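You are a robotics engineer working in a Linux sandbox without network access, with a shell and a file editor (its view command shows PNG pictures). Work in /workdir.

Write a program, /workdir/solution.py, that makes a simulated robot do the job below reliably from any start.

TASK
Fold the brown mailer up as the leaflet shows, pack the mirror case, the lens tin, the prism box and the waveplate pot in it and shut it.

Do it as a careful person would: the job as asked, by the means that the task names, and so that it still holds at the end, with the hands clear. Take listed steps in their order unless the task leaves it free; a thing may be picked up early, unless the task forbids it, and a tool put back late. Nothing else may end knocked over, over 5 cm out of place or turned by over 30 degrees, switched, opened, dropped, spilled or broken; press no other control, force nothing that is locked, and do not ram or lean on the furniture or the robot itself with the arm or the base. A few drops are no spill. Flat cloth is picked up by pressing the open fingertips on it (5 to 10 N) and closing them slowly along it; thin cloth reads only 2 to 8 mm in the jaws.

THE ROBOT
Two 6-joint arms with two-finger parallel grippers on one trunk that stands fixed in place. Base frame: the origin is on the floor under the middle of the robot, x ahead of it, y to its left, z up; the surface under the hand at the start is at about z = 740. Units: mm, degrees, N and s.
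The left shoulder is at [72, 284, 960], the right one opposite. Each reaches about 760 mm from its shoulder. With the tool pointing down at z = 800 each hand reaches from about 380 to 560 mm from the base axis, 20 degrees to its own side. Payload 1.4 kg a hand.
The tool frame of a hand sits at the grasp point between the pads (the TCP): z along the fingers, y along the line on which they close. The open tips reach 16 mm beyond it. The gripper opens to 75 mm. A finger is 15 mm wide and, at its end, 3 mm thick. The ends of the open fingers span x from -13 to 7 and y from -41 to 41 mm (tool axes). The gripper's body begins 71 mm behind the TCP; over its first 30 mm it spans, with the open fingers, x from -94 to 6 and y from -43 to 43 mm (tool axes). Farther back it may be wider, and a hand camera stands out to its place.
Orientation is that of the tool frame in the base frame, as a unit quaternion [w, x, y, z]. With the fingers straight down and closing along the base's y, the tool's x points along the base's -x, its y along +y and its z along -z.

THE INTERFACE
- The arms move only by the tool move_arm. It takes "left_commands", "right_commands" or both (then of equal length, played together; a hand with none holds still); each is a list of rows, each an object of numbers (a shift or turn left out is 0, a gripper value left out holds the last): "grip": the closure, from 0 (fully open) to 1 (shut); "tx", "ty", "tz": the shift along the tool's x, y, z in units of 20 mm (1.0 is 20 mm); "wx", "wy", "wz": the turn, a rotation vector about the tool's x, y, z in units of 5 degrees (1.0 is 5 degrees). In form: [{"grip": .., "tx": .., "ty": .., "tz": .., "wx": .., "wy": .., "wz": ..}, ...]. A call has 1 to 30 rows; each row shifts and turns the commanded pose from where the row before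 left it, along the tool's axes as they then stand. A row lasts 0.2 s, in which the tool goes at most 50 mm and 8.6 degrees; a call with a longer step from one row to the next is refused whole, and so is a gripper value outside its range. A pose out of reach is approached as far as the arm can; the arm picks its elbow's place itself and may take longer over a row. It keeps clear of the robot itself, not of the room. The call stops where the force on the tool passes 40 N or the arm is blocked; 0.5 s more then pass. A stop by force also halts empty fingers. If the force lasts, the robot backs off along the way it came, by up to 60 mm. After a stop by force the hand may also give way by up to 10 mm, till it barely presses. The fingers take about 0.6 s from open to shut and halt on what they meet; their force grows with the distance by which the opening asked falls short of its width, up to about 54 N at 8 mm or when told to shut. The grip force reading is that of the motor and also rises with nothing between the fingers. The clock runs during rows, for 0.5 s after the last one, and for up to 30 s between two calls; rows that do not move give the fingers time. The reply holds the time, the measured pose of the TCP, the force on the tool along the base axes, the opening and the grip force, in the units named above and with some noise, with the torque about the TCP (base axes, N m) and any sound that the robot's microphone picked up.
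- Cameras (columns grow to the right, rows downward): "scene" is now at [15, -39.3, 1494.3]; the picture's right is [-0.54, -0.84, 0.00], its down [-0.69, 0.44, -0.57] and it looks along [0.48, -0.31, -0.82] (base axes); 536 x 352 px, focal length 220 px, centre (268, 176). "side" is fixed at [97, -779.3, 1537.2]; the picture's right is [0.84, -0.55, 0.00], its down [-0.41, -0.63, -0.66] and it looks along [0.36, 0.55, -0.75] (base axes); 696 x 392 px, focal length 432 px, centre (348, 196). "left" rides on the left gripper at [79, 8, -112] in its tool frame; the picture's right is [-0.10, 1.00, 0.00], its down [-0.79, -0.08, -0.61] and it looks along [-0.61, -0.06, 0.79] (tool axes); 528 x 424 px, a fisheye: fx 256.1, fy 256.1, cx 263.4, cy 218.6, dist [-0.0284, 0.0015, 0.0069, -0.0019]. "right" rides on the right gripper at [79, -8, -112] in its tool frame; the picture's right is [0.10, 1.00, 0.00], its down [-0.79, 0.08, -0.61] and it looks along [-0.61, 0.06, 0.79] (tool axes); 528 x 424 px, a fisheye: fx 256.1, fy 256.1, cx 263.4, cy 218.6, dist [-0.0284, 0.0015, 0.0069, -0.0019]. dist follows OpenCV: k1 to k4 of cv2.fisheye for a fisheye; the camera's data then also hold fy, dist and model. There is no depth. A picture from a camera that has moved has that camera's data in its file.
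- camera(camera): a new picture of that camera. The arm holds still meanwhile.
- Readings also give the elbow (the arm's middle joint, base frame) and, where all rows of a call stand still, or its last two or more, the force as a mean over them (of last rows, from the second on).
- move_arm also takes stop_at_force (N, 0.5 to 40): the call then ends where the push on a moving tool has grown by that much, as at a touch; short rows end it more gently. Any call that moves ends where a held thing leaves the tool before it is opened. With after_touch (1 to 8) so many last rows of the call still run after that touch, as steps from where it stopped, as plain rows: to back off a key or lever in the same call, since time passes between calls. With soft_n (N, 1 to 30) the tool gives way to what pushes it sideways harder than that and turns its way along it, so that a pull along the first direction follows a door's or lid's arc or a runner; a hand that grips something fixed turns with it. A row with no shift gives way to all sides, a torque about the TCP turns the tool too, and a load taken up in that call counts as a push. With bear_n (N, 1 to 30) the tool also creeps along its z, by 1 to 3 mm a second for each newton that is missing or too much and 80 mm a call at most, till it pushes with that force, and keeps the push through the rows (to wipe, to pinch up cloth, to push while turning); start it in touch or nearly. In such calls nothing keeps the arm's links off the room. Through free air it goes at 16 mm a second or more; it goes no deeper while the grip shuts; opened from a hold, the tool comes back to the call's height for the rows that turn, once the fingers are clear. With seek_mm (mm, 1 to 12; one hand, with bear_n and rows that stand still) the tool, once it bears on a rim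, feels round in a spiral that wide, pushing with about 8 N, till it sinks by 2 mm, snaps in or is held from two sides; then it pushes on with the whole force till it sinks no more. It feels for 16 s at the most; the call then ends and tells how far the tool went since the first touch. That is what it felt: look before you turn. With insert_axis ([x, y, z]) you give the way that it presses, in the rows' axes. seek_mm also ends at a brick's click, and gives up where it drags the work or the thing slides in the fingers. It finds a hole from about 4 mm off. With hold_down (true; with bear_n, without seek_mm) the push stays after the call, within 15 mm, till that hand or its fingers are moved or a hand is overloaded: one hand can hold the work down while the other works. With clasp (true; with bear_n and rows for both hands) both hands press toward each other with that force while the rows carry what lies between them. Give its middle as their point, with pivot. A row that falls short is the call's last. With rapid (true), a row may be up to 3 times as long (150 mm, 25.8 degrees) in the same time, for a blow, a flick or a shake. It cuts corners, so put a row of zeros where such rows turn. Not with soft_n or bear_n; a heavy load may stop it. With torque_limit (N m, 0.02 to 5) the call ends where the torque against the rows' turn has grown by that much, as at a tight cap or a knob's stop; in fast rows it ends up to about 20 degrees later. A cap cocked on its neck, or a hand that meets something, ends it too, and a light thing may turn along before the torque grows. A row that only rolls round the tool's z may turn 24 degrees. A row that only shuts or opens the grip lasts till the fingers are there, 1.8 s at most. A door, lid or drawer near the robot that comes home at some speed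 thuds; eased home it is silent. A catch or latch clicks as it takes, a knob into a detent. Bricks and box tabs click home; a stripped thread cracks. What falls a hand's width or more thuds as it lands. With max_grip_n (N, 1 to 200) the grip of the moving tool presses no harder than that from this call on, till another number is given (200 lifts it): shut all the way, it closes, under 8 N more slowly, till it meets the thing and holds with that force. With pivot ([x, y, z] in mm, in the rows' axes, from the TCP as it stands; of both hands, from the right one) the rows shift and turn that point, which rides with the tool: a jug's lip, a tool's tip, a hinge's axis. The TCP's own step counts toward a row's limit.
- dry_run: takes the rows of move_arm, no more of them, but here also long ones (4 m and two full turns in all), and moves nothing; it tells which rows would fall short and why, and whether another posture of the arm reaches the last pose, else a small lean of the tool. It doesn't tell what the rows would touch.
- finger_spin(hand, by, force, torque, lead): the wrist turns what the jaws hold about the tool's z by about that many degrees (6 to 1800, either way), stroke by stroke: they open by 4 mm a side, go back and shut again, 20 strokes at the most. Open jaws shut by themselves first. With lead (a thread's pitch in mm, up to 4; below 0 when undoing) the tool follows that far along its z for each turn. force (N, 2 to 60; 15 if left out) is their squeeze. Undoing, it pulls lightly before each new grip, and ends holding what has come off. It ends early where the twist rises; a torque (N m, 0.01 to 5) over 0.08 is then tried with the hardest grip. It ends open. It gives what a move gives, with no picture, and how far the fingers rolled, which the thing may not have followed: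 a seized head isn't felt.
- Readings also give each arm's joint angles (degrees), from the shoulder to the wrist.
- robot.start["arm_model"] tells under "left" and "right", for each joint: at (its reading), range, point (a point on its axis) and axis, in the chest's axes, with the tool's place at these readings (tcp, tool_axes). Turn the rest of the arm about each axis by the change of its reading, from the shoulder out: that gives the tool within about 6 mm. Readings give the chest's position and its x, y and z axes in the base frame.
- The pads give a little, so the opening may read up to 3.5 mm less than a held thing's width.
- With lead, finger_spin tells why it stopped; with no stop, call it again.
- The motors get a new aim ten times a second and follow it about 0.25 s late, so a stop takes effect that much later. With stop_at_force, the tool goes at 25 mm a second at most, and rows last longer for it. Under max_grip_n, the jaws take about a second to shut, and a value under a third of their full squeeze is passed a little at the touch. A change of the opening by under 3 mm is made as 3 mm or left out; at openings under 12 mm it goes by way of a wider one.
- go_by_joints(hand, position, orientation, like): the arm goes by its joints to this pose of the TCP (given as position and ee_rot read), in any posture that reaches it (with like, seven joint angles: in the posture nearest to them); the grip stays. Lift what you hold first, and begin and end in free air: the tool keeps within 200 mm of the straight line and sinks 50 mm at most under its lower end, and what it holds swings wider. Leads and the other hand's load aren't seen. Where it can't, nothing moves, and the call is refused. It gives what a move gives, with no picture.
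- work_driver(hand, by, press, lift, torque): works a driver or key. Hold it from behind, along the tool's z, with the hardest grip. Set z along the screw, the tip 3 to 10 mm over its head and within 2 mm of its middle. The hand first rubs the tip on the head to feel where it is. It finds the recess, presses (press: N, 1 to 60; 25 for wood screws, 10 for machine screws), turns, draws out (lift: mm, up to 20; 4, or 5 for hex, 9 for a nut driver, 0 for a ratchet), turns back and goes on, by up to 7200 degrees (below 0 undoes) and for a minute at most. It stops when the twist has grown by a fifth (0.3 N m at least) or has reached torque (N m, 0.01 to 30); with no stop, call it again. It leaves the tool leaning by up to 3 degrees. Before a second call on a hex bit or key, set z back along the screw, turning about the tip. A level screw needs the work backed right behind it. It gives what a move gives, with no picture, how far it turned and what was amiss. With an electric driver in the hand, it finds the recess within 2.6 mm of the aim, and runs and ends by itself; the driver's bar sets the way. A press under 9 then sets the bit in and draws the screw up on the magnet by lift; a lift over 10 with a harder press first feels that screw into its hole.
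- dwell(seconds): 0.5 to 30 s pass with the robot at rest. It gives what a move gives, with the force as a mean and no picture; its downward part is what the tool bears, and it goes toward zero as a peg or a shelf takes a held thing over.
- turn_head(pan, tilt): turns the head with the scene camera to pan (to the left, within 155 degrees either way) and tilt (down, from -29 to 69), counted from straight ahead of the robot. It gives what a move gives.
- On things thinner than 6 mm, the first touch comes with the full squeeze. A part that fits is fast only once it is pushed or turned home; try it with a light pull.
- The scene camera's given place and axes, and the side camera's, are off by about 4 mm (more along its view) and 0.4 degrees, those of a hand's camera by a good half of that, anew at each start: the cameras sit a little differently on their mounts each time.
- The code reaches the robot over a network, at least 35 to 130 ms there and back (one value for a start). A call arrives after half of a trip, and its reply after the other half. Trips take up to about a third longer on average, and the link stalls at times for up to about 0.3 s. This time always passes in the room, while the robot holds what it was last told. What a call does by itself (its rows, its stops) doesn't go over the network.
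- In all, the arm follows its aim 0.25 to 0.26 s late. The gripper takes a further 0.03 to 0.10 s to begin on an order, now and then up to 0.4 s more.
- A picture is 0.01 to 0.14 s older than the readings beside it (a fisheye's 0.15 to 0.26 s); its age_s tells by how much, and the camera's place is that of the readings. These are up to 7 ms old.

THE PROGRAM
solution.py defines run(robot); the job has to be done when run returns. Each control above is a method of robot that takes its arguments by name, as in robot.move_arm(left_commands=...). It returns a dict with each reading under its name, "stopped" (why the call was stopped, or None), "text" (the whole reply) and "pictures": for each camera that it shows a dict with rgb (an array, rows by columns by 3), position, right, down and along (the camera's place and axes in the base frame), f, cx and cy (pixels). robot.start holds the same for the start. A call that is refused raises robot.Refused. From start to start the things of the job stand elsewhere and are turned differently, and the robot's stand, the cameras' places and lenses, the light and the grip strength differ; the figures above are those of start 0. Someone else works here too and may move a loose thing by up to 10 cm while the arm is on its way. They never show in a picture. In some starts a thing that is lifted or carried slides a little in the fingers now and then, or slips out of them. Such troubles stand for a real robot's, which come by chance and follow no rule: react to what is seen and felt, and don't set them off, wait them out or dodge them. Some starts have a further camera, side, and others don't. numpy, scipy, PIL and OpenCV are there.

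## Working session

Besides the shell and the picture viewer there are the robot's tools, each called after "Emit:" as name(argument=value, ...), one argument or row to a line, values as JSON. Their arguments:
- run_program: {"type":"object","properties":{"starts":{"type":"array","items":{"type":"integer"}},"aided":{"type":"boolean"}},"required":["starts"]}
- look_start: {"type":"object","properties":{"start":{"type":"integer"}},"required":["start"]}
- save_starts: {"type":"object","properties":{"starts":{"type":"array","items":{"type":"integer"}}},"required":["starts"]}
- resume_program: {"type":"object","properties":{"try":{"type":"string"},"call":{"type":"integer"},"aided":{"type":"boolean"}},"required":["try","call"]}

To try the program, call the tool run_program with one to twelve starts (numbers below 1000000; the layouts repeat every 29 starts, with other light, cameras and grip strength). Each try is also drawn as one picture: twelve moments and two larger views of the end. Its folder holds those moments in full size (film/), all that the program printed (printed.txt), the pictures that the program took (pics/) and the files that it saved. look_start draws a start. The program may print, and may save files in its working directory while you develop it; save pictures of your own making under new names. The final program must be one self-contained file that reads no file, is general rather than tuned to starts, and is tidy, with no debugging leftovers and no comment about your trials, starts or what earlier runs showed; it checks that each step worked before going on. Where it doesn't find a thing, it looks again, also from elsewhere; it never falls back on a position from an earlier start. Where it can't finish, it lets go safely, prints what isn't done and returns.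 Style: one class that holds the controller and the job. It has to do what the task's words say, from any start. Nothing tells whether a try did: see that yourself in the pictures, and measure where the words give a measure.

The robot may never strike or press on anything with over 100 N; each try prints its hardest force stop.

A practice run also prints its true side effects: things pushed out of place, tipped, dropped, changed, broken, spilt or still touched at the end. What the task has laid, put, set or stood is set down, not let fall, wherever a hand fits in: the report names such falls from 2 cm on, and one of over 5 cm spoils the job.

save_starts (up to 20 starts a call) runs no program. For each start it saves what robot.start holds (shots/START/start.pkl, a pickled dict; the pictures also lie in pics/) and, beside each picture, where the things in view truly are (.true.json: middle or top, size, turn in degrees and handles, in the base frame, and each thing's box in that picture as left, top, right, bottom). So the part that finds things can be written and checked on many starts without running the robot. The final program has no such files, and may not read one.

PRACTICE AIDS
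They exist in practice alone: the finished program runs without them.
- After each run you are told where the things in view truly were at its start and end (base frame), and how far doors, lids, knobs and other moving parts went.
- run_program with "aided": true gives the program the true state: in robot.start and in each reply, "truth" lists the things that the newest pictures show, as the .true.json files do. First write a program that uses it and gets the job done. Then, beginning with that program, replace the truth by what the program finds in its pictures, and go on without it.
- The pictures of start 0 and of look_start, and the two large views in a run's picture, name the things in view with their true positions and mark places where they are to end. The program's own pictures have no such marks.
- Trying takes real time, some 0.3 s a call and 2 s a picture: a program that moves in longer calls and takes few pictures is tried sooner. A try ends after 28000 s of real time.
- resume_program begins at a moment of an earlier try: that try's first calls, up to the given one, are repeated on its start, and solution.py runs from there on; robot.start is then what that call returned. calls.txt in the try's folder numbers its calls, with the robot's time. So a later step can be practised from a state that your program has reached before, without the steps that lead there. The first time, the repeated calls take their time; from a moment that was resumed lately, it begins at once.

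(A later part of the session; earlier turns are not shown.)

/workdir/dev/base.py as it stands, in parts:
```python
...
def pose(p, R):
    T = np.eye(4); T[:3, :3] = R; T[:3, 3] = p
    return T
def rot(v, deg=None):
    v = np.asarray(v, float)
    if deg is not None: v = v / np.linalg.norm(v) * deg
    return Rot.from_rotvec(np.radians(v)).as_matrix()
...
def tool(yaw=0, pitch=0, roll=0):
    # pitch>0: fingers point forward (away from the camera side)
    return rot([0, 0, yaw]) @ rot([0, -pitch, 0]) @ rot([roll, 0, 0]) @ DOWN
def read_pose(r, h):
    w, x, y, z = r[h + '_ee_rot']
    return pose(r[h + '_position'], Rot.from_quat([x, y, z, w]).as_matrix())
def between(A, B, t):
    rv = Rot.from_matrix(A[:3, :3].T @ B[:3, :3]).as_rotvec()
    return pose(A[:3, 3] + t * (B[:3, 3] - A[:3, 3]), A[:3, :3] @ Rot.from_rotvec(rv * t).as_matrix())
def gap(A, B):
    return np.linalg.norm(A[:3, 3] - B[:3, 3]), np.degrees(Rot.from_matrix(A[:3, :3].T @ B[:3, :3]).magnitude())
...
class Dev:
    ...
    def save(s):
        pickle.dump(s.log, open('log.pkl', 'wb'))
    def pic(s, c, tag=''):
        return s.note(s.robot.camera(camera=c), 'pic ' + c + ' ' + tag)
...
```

View /workdir/tmp/a.png

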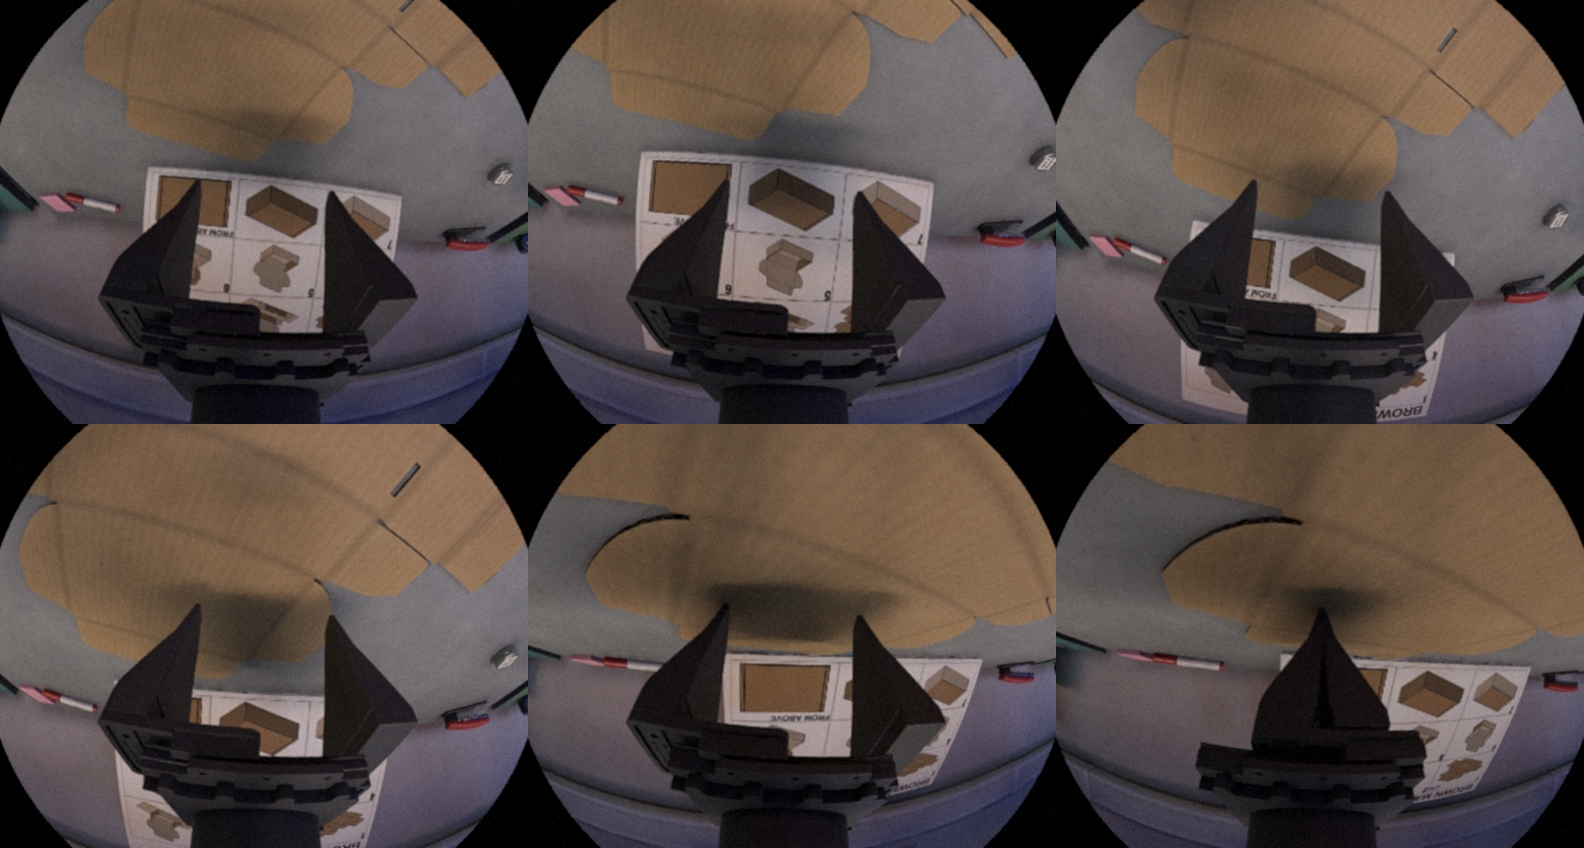

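View /workdir/tmp/b.png

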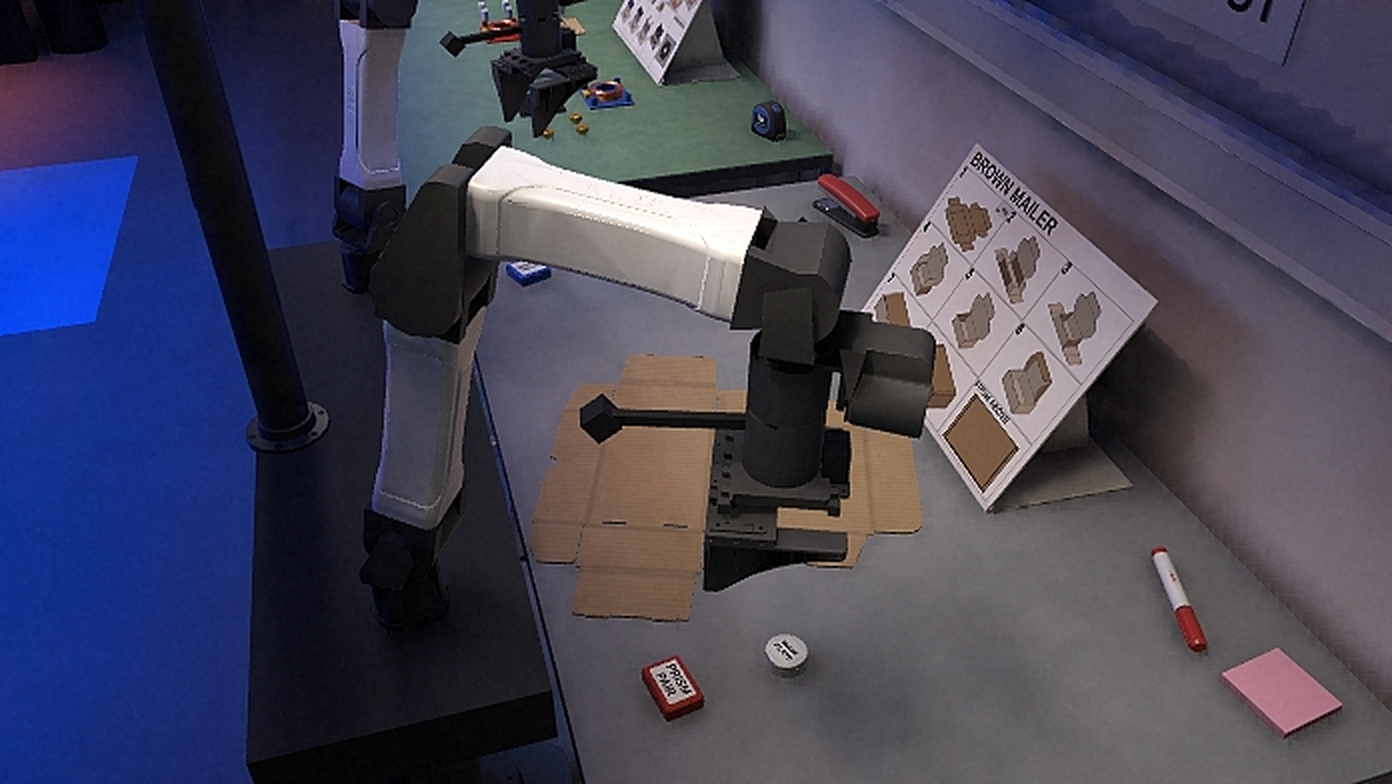

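```bash
cd /workdir; python3 -c "
from PIL import Image
W=Image.new('RGB',(696*3,392*6))
for i in range(12,29):
    W.paste(Image.open(f'shots/{i}/pics/000_side.png'),(((i-12)%3)*696,((i-12)//3)*392))
W.resize((1566,1764)).save('tmp/a.png')
Image.open('shots/2/pics/000_side.png').crop((50,0,320,250)).resize((1350,1250),Image.LANCZOS).save('tmp/b.png')"
```

```text
(no output)
```

View /workdir/tmp/a.png

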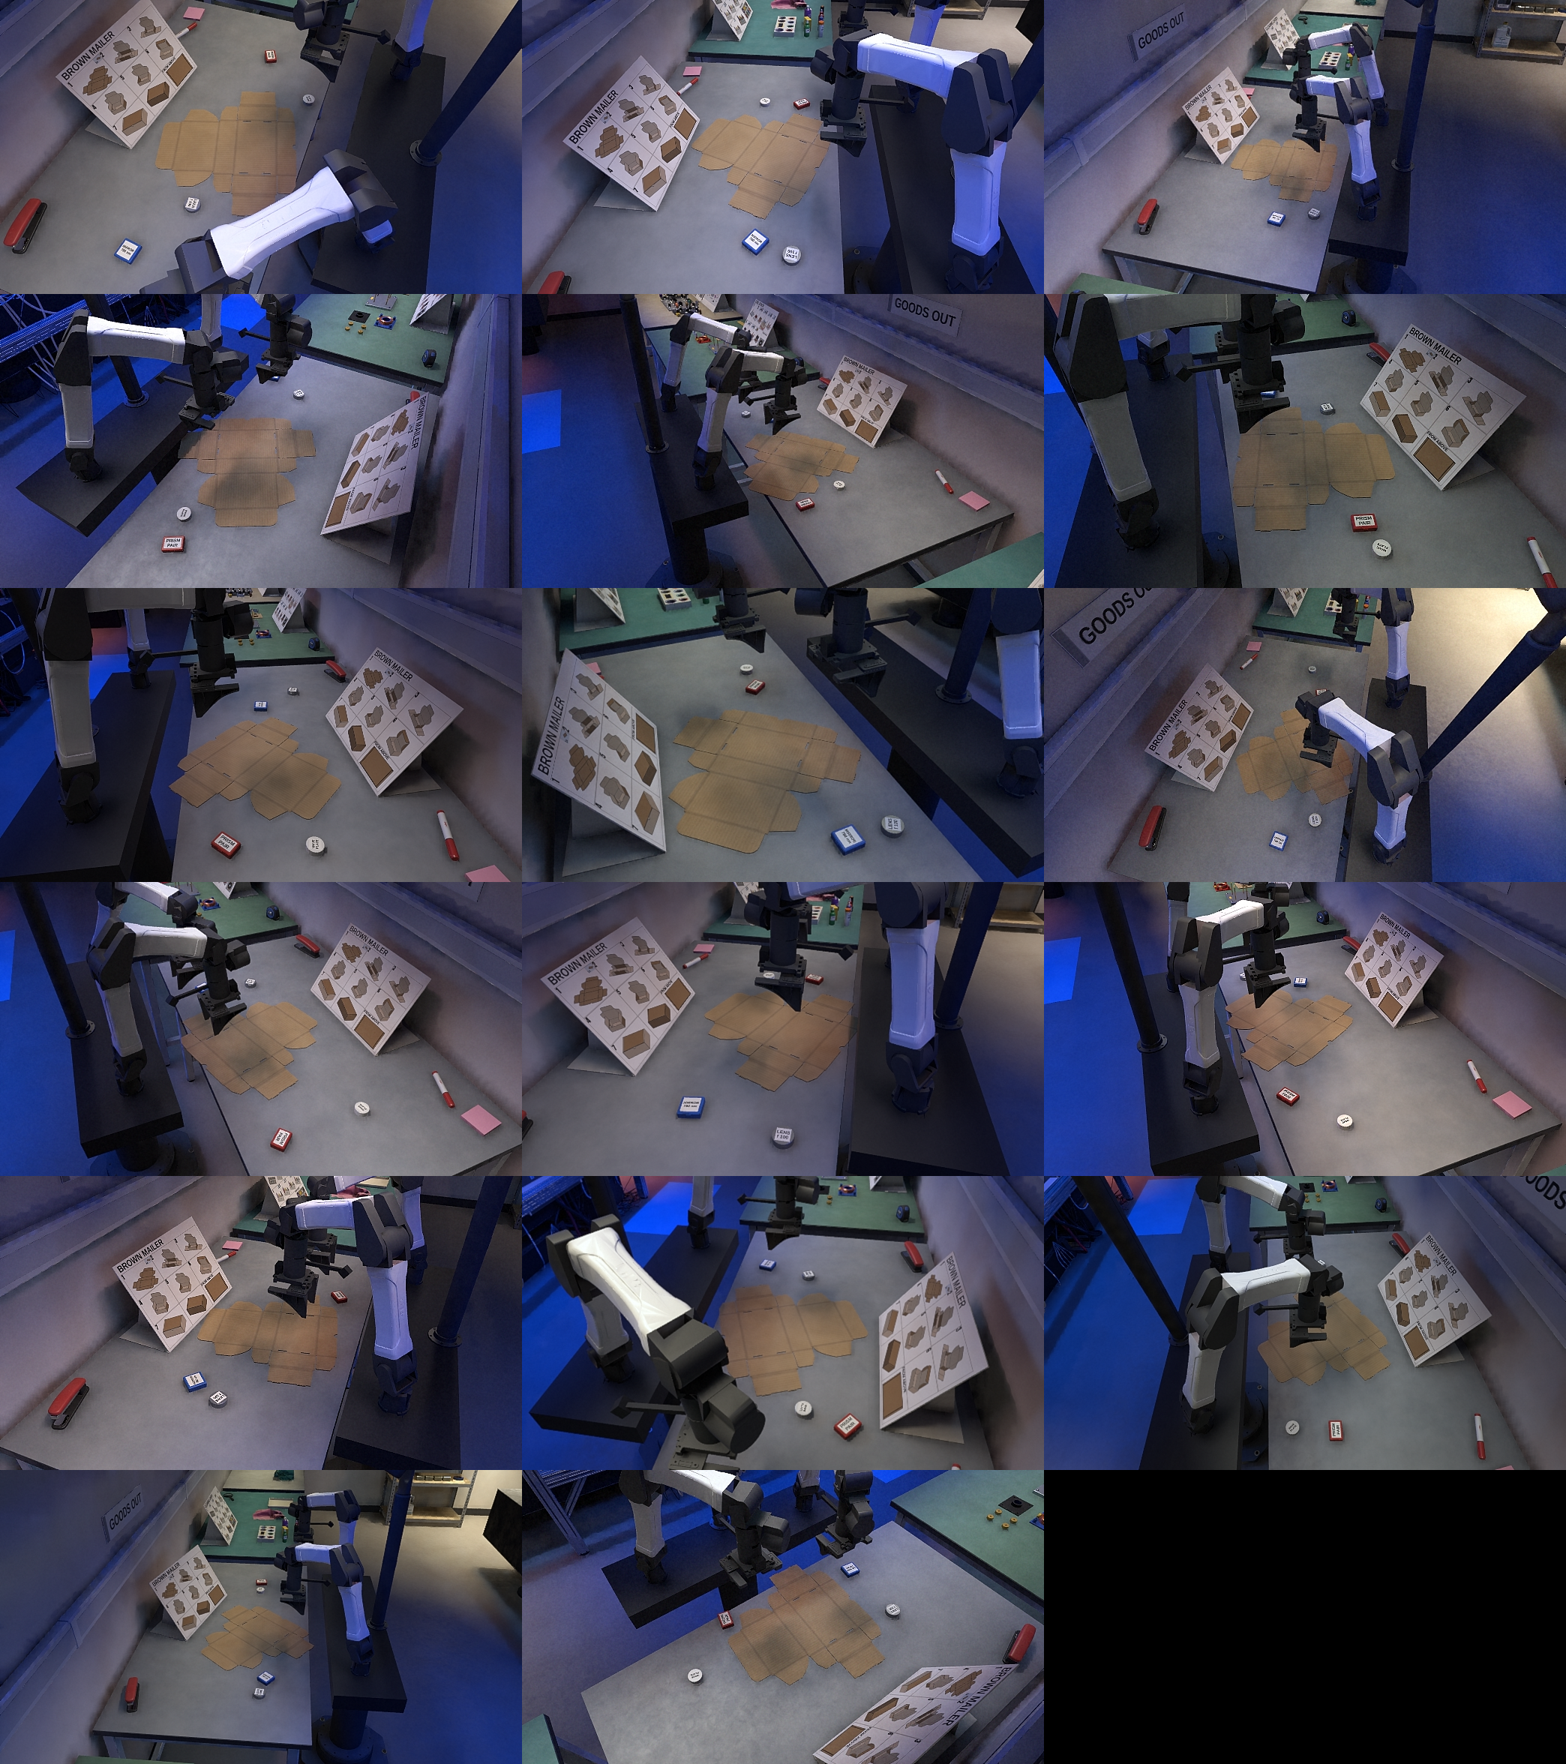

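View /workdir/tmp/b.png

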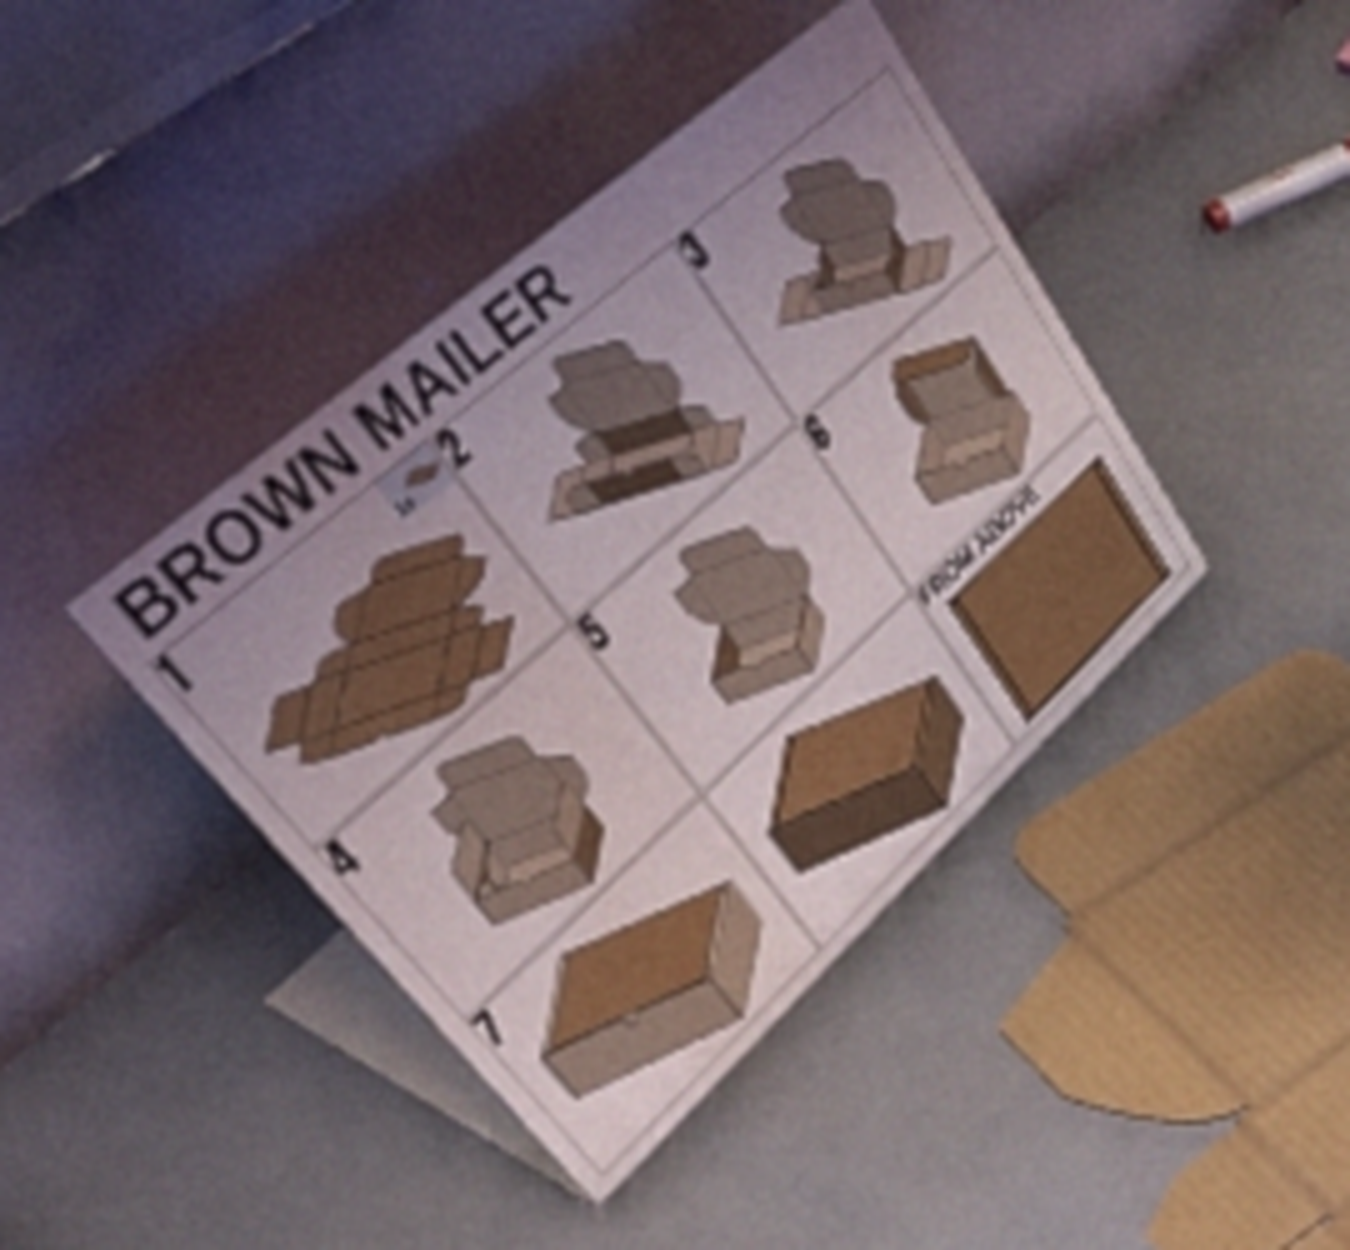

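```bash
cd /workdir
cat > dev/kin.py <<'EOF'
JI = [0, 1, 3, 4, 5, 6]
class Arm:
    def __init__(s, start, h):
        m = start['arm_model'][h]
        s.h = h
        c = np.array(start['chest position']); A = np.array(start['chest axes']).T
        s.at = np.array(m['at'])[JI]; s.lim = np.array(m['range'])[JI]
        s.pt = np.array(m['point'])[JI] @ A.T + c
        ax = np.array(m['axis'])[JI] @ A.T; s.ax = ax / np.linalg.norm(ax, axis=1)[:, None]
        s.T0 = pose(A @ m['tcp'] + c, A @ Rot.from_matrix(np.array(m['tool_axes']).T).as_matrix())
        s.K = np.array([[[0, -a[2], a[1]], [a[2], 0, -a[0]], [-a[1], a[0], 0]] for a in s.ax]); s.K2 = s.K @ s.K
    def chain(s, q):
        a = np.radians(q - s.at)
        Rs = np.eye(3) + np.sin(a)[:, None, None] * s.K + (1 - np.cos(a))[:, None, None] * s.K2
        R = np.eye(3); t = np.zeros(3); P = []; A = []
        for i in range(6):
            P.append(R @ s.pt[i] + t); A.append(R @ s.ax[i])
            R = R @ Rs[i]; t = P[-1] - R @ s.pt[i]
        return pose(t, R) @ s.T0, np.array(P), np.array(A)
    def fk(s, q): return s.chain(q)[0]
    def ik(s, T, q, it=30):
        q = np.array(q, float)
        for _ in range(it):
            F, P, A = s.chain(q)
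            e = np.r_[T[:3, 3] - F[:3, 3], 200 * Rot.from_matrix(T[:3, :3] @ F[:3, :3].T).as_rotvec()]
            if np.linalg.norm(e) < 0.02: break
            J = np.r_[np.cross(A, F[:3, 3] - P).T, 200 * A.T]
            d = np.degrees(np.linalg.solve(J.T @ J + 25 * np.eye(6), J.T @ e))
            q = np.clip(q + d * min(1, 20 / np.abs(d).max()), s.lim[:, 0], s.lim[:, 1])
        return q, np.linalg.norm(e)
def joints(r, h): return np.array(r[h + '_joint angles'])[JI]
def cam_pose(p):
    return pose(p['position'], Rot.from_matrix(np.array([p['right'], p['down'], p['along']]).T).as_matrix())
def project(p, C, X):
    Y = (X - C[:3, 3]) @ C[:3, :3]
    if p.get('model') == 'fisheye':
        r = np.hypot(Y[..., 0], Y[..., 1]) + 1e-9; t = np.arctan2(r, Y[..., 2]); k = p['dist']; t2 = t * t
        m = t * (1 + t2 * (k[0] + t2 * (k[1] + t2 * (k[2] + t2 * k[3])))) / r
        m = np.where(t < 1.4, m, 1e3)
    else:
        m = 1 / np.maximum(Y[..., 2], 1e-3)
    return np.stack([p['cx'] + p['f'] * m * Y[..., 0], p['cy'] + p.get('fy', p['f']) * m * Y[..., 1]], -1)
EOF
cat > tmp/t.py <<'EOF'
exec(open('dev/base.py').read()); exec(open('dev/kin.py').read())
st=pickle.load(open('shots/4/start.pkl','rb')); L=pickle.load(open('runs/003_start4/log.pkl','rb'))
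A=Arm(st,'right')
for t,r in L:
    if t=='go': print(gap(A.fk(joints(r,'right')),read_pose(r,'right')))
np.set_printoptions(precision=2)
for h in ('left','right'):
    A=Arm(st,h); T,P,X=A.chain(np.array([0,0,90,90,90,0.])); print(T,P,X)
    print(np.linalg.inv(read_pose(st,h))@cam_pose(st['pictures'][h]))
for s in range(0,29,3):
    st=pickle.load(open(f'shots/{s}/start.pkl','rb'))
    for h in ('left','right'):
        p=st['pictures'][h]; M=np.linalg.inv(read_pose(st,h))@cam_pose(p)
        print(s,h,M[:3,3],M[:3,2],p['f'],p['cx'],p['cy'],p['dist'],p['rgb'].shape,st['pictures']['scene']['f'],st['pictures']['scene']['position'])
EOF
python3 tmp/t.py
```

```text
(np.float64(0.3623821056265782), np.float64(0.12920043111894242))
(np.float64(0.1695641988329967), np.float64(0.1250031970561646))
(np.float64(0.1695641988329967), np.float64(0.1250031970561646))
(np.float64(0.12499158770677415), np.float64(0.1250031970561646))
(np.float64(0.5719896011624009), np.float64(0.09822013165669315))
(np.float64(0.9411504542578937), np.float64(0.20357165448981437))
(np.float64(0.5017204308568327), np.float64(0.06327939111532138))
(np.float64(0.3793563245098252), np.float64(0.04610769400625876))
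(np.float64(0.6271020649212571), np.float64(0.05639433886259428))
(np.float64(0.4274515647382651), np.float64(0.0710677618780352))
[[  -1.      0.      0.    281.13]
 [   0.      1.      0.    299.81]
 [  -0.      0.     -1.   1043.71]
 [   0.      0.      0.      1.  ]] [[  60.1   299.8   919.1 ]
 [  80.15  299.8   960.  ]
 [  80.14  299.76 1223.98]
 [ 325.13  299.74 1283.95]
 [ 364.62  299.76 1209.94]
 [ 325.06  299.81 1174.65]] [[ 0.  0. -1.]
 [-0.  1.  0.]
 [-0.  1. -0.]
 [-0.  1.  0.]
 [ 1.  0.  0.]
 [-0. -0.  1.]]
[[  -0.1    -0.79   -0.61   78.66]
 [   1.     -0.08   -0.06    8.16]
 [   0.     -0.61    0.79 -112.74]
 [   0.      0.      0.      1.  ]]
[[  -1.     -0.      0.    281.07]
 [  -0.      1.     -0.   -300.17]
 [  -0.     -0.     -1.   1043.72]
 [   0.      0.      0.      1.  ]] [[  60.1  -300.2   919.1 ]
 [  80.06 -300.16  960.  ]
 [  80.09 -300.18 1223.98]
 [ 325.06 -300.12 1284.  ]
 [ 364.62 -300.16 1210.07]
 [ 325.14 -300.21 1174.7 ]] [[ 0.  0.  1.]
 [-0.  1.  0.]
 [-0.  1. -0.]
 [-0.  1.  0.]
 [-1. -0. -0.]
 [ 0. -0. -1.]]
[[   0.1    -0.79   -0.61   79.77]
 [   1.      0.08    0.06   -8.25]
 [  -0.     -0.61    0.79 -111.69]
 [   0.      0.      0.      1.  ]]
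0 left [  80.43    7.72 -113.1 ] [-0.61 -0.06  0.79] 256.1 263.4 218.6 [-0.03  0.    0.01 -0.  ] (424, 528, 3) 220.5 [  15.   -39.3 1494.3]
0 right [  78.89   -7.32 -111.61] [-0.61  0.06  0.79] 256.1 263.4 218.6 [-0.03  0.    0.01 -0.  ] (424, 528, 3) 220.5 [  15.   -39.3 1494.3]
3 left [  79.4     6.62 -112.82] [-0.61 -0.06  0.79] 256.1 263.4 218.6 [-0.03  0.    0.01 -0.  ] (424, 528, 3) 241.4 [  20.1  -18.9 1490. ]
3 right [  80.1    -6.81 -111.56] [-0.61  0.06  0.79] 256.1 263.4 218.6 [-0.03  0.    0.01 -0.  ] (424, 528, 3) 241.4 [  20.1  -18.9 1490. ]
6 left [  79.55    8.81 -113.14] [-0.61 -0.06  0.79] 256.1 263.4 218.6 [-0.03  0.    0.01 -0.  ] (424, 528, 3) 212.2 [  20.5  -10.3 1488.5]
6 right [  79.23   -9.06 -111.18] [-0.61  0.06  0.79] 256.1 263.4 218.6 [-0.03  0.    0.01 -0.  ] (424, 528, 3) 212.2 [  20.5  -10.3 1488.5]
9 left [  79.      6.75 -112.83] [-0.61 -0.06  0.79] 256.1 263.4 218.6 [-0.03  0.    0.01 -0.  ] (424, 528, 3) 253.9 [  13.8  -10.4 1482.4]
9 right [  80.09   -7.27 -111.3 ] [-0.61  0.06  0.79] 256.1 263.4 218.6 [-0.03  0.    0.01 -0.  ] (424, 528, 3) 253.9 [  13.8  -10.4 1482.4]
12 left [  78.53    7.72 -112.78] [-0.61 -0.06  0.79] 256.1 263.4 218.6 [-0.03  0.    0.01 -0.  ] (424, 528, 3) 200.3 [  27.4   10.1 1496.2]
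12 right [  80.28   -7.95 -111.6 ] [-0.61  0.06  0.79] 256.1 263.4 218.6 [-0.03  0.    0.01 -0.  ] (424, 528, 3) 200.3 [  27.4   10.1 1496.2]
15 left [  80.13    8.65 -113.04] [-0.61 -0.06  0.79] 256.1 263.4 218.6 [-0.03  0.    0.01 -0.  ] (424, 528, 3) 228.1 [  13.    17.2 1483.1]
15 right [  78.97   -8.58 -111.28] [-0.61  0.06  0.79] 256.1 263.4 218.6 [-0.03  0.    0.01 -0.  ] (424, 528, 3) 228.1 [  13.    17.2 1483.1]
18 left [  80.49    8.65 -113.06] [-0.61 -0.06  0.79] 256.1 263.4 218.6 [-0.03  0.    0.01 -0.  ] (424, 528, 3) 235.1 [  21.8    4.7 1489.2]
18 right [  78.63   -7.7  -111.27] [-0.61  0.06  0.79] 256.1 263.4 218.6 [-0.03  0.    0.01 -0.  ] (424, 528, 3) 235.1 [  21.8    4.7 1489.2]
21 left [  80.21    7.93 -112.84] [-0.61 -0.06  0.79] 256.1 263.4 218.6 [-0.03  0.    0.01 -0.  ] (424, 528, 3) 203.1 [  18.4  -27.7 1491.4]
21 right [  78.54   -7.8  -111.57] [-0.61  0.06  0.79] 256.1 263.4 218.6 [-0.03  0.    0.01 -0.  ] (424, 528, 3) 203.1 [  18.4  -27.7 1491.4]
24 left [  79.62    8.57 -112.92] [-0.61 -0.06  0.79] 256.1 263.4 218.6 [-0.03  0.    0.01 -0.  ] (424, 528, 3) 263.7 [  18.2   -9.2 1486.2]
24 right [  78.93   -7.94 -111.8 ] [-0.61  0.06  0.79] 256.1 263.4 218.6 [-0.03  0.    0.01 -0.  ] (424, 528, 3) 263.7 [  18.2   -9.2 1486.2]
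27 left [  80.02    9.41 -113.16] [-0.61 -0.06  0.79] 256.1 263.4 218.6 [-0.03  0.    0.01 -0.  ] (424, 528, 3) 231.3 [  19.7  -12.1 1488. ]
27 right [  78.89   -8.5  -111.08] [-0.61  0.06  0.79] 256.1 263.4 218.6 [-0.03  0.    0.01 -0.  ] (424, 528, 3) 231.3 [  19.7  -12.1 1488. ]
```

```bash
cd /workdir; cat >> dev/kin.py <<'EOF'
class Dev2(Dev):
    def __init__(s, robot, start=None):
        super().__init__(robot)
        s.arm = {h: Arm(start or robot.start, h) for h in s.cmd}
        s.state = s.r
    def note(s, r, tag=''):
        if 'clock' in r: s.r = r
        s.log.append((tag, {**{k: v for k, v in s.r.items() if k != 'pictures'}, **r}))
        for l in r['text'].split('\n'):
            if not l.startswith(('left_', 'right_', 'chest', 'head', 'clock', 'taken')) and 'allow a turn' not in l: print('   >>', l)
        return r
    def ok(s, h, T):
        q = joints(s.r, h)
        for t in np.linspace(0, 1, 8)[1:]:
            q, e = s.arm[h].ik(between(s.cmd[h], T, t), q)
            if e > 0.5 or q[2] < 25: return False
        return True
    def go(s, left=None, right=None, **kw):
        for h, T in (('left', left), ('right', right)):
            if T is not None and not s.ok(h, T):
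                print('UNREACHABLE', h, T[:3, 3]); return None
        return super().go(left, right, **kw)
EOF
cat > dev/e2.py <<'EOF'
def run(robot):
    d = Dev2(robot)
    home = dict(left=pose([280, 450, 980], tool(20)), right=pose([280, -450, 980], tool(-20)))
    d.go(**home)
    d.pic('scene'); d.pic('side')
    for h, sg in (('right', -1), ('left', 1)):
        for (x, y, z, yaw, pit, ro) in [(330, 150, 900, 0, -10, 0), (330, 30, 900, -30, -10, 0), (400, 100, 900, -30, -15, 0), (330, 0, 850, -60, -20, 0), (300, 180, 850, -80, -10, 0),
                                  (400, 200, 850, -80, 0, 0), (420, 50, 820, -20, 0, 0), (300, 50, 820, 20, -10, 0), (350, 150, 820, -45, 20, 0), (350, 100, 830, -20, 0, 25), (350, 100, 830, -20, 0, -25), (330, 150, 900, 0, -10, 0)]:
            if d.go(**{h: pose([x, sg * y - 30, z], tool(sg * yaw, pit, sg * ro))}):
                d.note(robot.dwell(seconds=0.5)); d.pic(h)
        d.go(**{h: home[h]})
    # one hand looks at the other
    d.go(left=pose([340, 110, 880], tool(-90, 0)), right=pose([330, -40, 830], tool(0, 0)))
    d.pic('left')
    d.go(right=d.cmd['right'], gr=1); d.note(robot.dwell(seconds=1)); d.pic('left'); d.pic('right')
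    d.go(right=pose([330, -40, 830], tool(90, 0))); d.pic('left'); d.pic('side')
    d.go(right=d.cmd['right'], gr=0); d.note(robot.dwell(seconds=1)); d.pic('left')
    d.save()
EOF
cat dev/base.py dev/kin.py dev/e2.py > solution.py
```

```text
(no output)
```

Emit:
run_program(
  starts=[4],
  aided=true,
)

```text
start 4: the program ran to its end; ended at 81 s after 74 calls; force stops 0; side effects: none; picture: runs/004_start4/film.png
truly, at the start (base frame, mm): brown mailer middle [354.0, -49.0, 741.0], turned -111.0 degrees; mirror case middle [290.0, 457.0, 749.0], turned 21.0 degrees; brown mailer inside top [357.0, -50.0, 743.0], turned -111.0 degrees; lens tin middle [594.0, 343.0, 749.0], turned 16.0 degrees; prism box middle [282.0, -377.0, 749.0], turned -80.0 degrees; waveplate pot middle [400.0, -373.0, 749.0], turned -71.0 degrees; brown mailer right back ear middle [395.0, -209.0, 741.0], turned to 0.0 degrees (shut 90.0, open 0.0); brown mailer right outer wall middle [303.0, -179.0, 741.0], turned to 0.0 degrees (shut 90.0, open 0.0); brown mailer right wall top middle [290.0, -212.0, 741.0], turned to 0.0 degrees (shut 90.0, open 0.0); brown mailer right inner wall middle [278.0, -244.0, 741.0], turned to 0.0 degrees (shut 90.0, open 0.0); brown mailer back wall middle [445.0, -84.0, 741.0], turned to -0.0 degrees (shut 90.0, open 0.0); brown mailer right front ear middle [215.0, -139.0, 741.0], turned to -0.0 degrees (shut 90.0, open 0.0); brown mailer right lid wing middle [493.0, -232.0, 741.0], turned to 0.0 degrees (shut 90.0, open 0.0); brown mailer lid middle [535.0, -119.0, 741.0], turned to 0.0 degrees (shut 90.0, open 0.0); brown mailer front wall middle [263.0, -13.0, 741.0], turned to 0.0 degrees (shut 90.0, open 0.0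); brown mailer left back ear middle [493.0, 42.0, 741.0], turned to 0.0 degrees (shut 90.0, open 0.0)
truly, at the end (base frame, mm): brown mailer middle [354.0, -49.0, 741.0], turned -111.0 degrees; mirror case middle [290.0, 457.0, 749.0], turned 21.0 degrees; brown mailer inside top [357.0, -50.0, 743.0], turned -111.0 degrees; lens tin middle [594.0, 343.0, 749.0], turned 16.0 degrees; prism box middle [282.0, -377.0, 749.0], turned -80.0 degrees; waveplate pot middle [400.0, -373.0, 749.0], turned -71.0 degrees; brown mailer front wall middle [263.0, -13.0, 741.0], turned to 0.0 degrees (shut 90.0, open 0.0); brown mailer left front ear middle [313.0, 112.0, 741.0], turned to -0.0 degrees (shut 90.0, open 0.0); brown mailer back wall middle [445.0, -84.0, 741.0], turned to -0.0 degrees (shut 90.0, open 0.0); brown mailer right outer wall middle [303.0, -179.0, 741.0], turned to 0.0 degrees (shut 90.0, open 0.0); brown mailer left wall top middle [417.0, 114.0, 741.0], turned to 0.0 degrees (shut 90.0, open 0.0); brown mailer left outer wall middle [405.0, 82.0, 741.0], turned to 0.0 degrees (shut 90.0, open 0.0); brown mailer right front ear middle [215.0, -139.0, 741.0], turned to -0.0 degrees (shut 90.0, open 0.0); brown mailer left inner wall middle [430.0, 146.0, 741.0], turned to 0.0 degrees (shut 90.0, open 0.0); brown mailer right wall top middle [290.0, -212.0, 741.0], turned to 0.0 degrees (shut 90.0, open 0.0); brown mailer right back ear middle [395.0, -209.0, 741.0], turned to 0.0 degrees (shut 90.0, open 0.0)
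truly, parts that move: brown mailer right back ear turns from 90 (shut) to 0 (open) degrees: 0 at the start, 0 to 0 on the way, 0 at the end; brown mailer right outer wall turns from 90 (shut) to 0 (open) degrees: 0 at the start, 0 to 0 on the way, 0 at the end; brown mailer right wall top turns from 90 (shut) to 0 (open) degrees: 0 at the start, 0 to 0 on the way, 0 at the end; brown mailer right inner wall turns from 90 (shut) to 0 (open) degrees: 0 at the start, 0 to 0 on the way, 0 at the end; brown mailer back wall turns from 90 (shut) to 0 (open) degrees: -0 at the start, -0 to -0 on the way, -0 at the end; brown mailer right front ear turns from 90 (shut) to 0 (open) degrees: -0 at the start, -0 to -0 on the way, -0 at the end; brown mailer right lid wing turns from 90 (shut) to 0 (open) degrees: 0 at the start, 0 to 0 on the way, 0 at the end; brown mailer lid turns from 90 (shut) to 0 (open) degrees: 0 at the start, 0 to 0 on the way, 0 at the end
LE left [330. -30. 850.]
 left t=44.0 p [300.5 149.3 847.1] err [ 0.5 -0.7 -2.9] [0.1 0.8 0.7] F [1.0, -1.1, 0.0] w 74.9 q [40.9, 24.7, 0.0, 108.5, 55.4, 95.8, -38.1] 
 left t=46.4 p [399.6 170.9 851.3] err [-0.4  0.9  1.3] [ 0.4 -0.5  0.2] F [-1.9, -0.1, -0.1] w 74.9 q [26.6, 30.4, 0.0, 95.7, 53.6, 90.5, -53.2] 
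 left t=50.0 p [421.1  21.2 825. ] err [1.1 1.2 5. ] [-0.4 -0.3 -0. ] F [-3.4, 2.0, -0.2] w 74.9 q [36.1, 58.9, 0.0, 51.9, 68.7, 89.9, 16.1] 
 left t=53.0 p [302.5  22.6 817.5] err [ 2.5  2.6 -2.5] [ 0.6  0.5 -0.3] F [2.6, -0.8, -0.2] w 74.9 q [39.3, 39.3, 0.0, 92.2, 54.5, 81.7, 58.6] 
 left t=57.1 p [349.6 120.4 819.7] err [-0.4  0.4 -0.3] [0.5 0.3 0.2] F [0.9, -0.1, -1.1] w 74.9 q [31.4, 17.8, 0.0, 122.6, 20.7, 85.8, -12.8] 
 left t=60.3 p [350.5  70.2 833.8] err [0.5 0.2 3.8] [-0.5 -0.2 -0. ] F [-2.2, 3.0, 0.1] w 74.9 q [45.2, 46.7, 0.0, 76.3, 67.7, 112.2, 27.3] 
 left t=63.7 p [348.8  70.2 828.6] err [-1.2  0.2 -1.4] [0.4 0.2 0.1] F [1.1, -1.2, -0.6] w 74.9 q [26.9, 35.4, 0.0, 97.3, 44.4, 65.5, 7.8] 
 left t=66.5 p [329.5 119.8 897.3] err [-0.5 -0.2 -2.7] [ 0.1  0.7 -0.2] F [-1.2, 1.1, -0.8] w 74.9 q [27.7, 31.0, 0.0, 86.7, 71.8, 85.1, 27.1] 
 left t=70.3 p [279.6 449.5 977.6] err [-0.4 -0.5 -2.4] [ 0.5 -0.  -0.2] F [-1.5, -1.1, -0.5] w 74.9 q [-32.0, 7.7, 0.0, 96.9, 75.2, 90.4, -12.2] 
   >> left hand out of reach, approached as far as the arm can: row 16 (row 16: the arm would meet the other arm; short by 19.0 mm and 6.0 degrees)
   >> right hand out of reach, approached as far as the arm can: row 16 (row 16: the arm would meet the other arm; short by 10.0 mm and 0.0 degrees)
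 left t=74.4 p [334.1 129.7 887.3] err [-5.9 19.7  7.3] [-0.2  0.1  6.2] F [-1.3, 2.0, 0.5] w 74.9 q [37.4, 20.3, 0.0, 101.8, 57.8, 89.7, -46.4] 
 right t=74.4 p [326.6 -50.7 835.9] err [ -3.4 -10.7   5.9] [ 0.2 -0.1 -0.3] F [-0.4, -1.1, 0.4] w 74.9 q [38.7, 33.8, 0.0, 94.0, 51.9, 89.9, 39.0] 
 right t=75.7 p [328.2 -49.9 836. ] err [-1.8 -9.9  6. ] [ 0.3 -0.1 -0.3] F [-0.6, 0.1, -0.1] w 0.0 q [38.6, 34.1, 0.0, 93.5, 52.1, 89.9, 39.0] 
   >> right hand out of reach, approached as far as the arm can: row 1 (row 1: the arm would meet the other arm; short by 0.0 mm and 7.0 degrees)
 right t=78.2 p [328.1 -49.9 835.9] err [-1.9 -9.9  5.9] [  0.3   0.1 -90.3] F [0.0, -0.2, 0.7] w 0.0 q [38.6, 34.1, 0.0, 93.5, 52.1, 89.9, 39.0] 
 right t=79.7 p [328.5 -49.8 835.6] err [-1.5 -9.8  5.6] [  0.4   0.2 -90.3] F [0.9, -0.3, -0.6] w 74.9 q [38.6, 34.2, 0.0, 93.5, 52.0, 89.9, 39.0]
```

```bash
cd /workdir; cat > tmp/t.py <<'EOF'
exec(open('dev/base.py').read()); exec(open('dev/kin.py').read())
from PIL import Image
L=pickle.load(open('runs/004_start4/log.pkl','rb'))
P=[(c,p,r) for t,r in L if t.startswith('pic') for c,p in r['pictures'].items()]
print([c for c,p,r in P])
M=pose([354,-49,743],rot([0,0,-111]))
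xs,ys=np.meshgrid(np.arange(-260,260,1.),np.arange(340,-160,-1.))
X=np.stack([xs,ys,0*xs],-1)@M[:3,:3].T+M[:3,3]
out=[]
for i in [0,1,2,3,4,5,14,15]:
    c,p,r=P[i]
    uv=project(p,cam_pose(p),X).astype(np.float32)
    out.append(cv2.remap(p['rgb'],uv[...,0],uv[...,1],cv2.INTER_LINEAR))
Image.fromarray(np.vstack([np.hstack(out[:4]),np.hstack(out[4:])])).save('tmp/a.png')
ims=[p['rgb'] for c,p,r in P[-6:] if c!='side']
Image.fromarray(np.clip(np.hstack([ims[0],ims[1],ims[2]])*1.8,0,255).astype(np.uint8)).save('tmp/b.png')
EOF
python3 tmp/t.py
```

```text
['scene', 'side', 'right', 'right', 'right', 'right', 'right', 'right', 'right', 'right', 'right', 'right', 'left', 'left', 'left', 'left', 'left', 'left', 'left', 'left', 'left', 'left', 'left', 'right', 'left', 'side', 'left']
```

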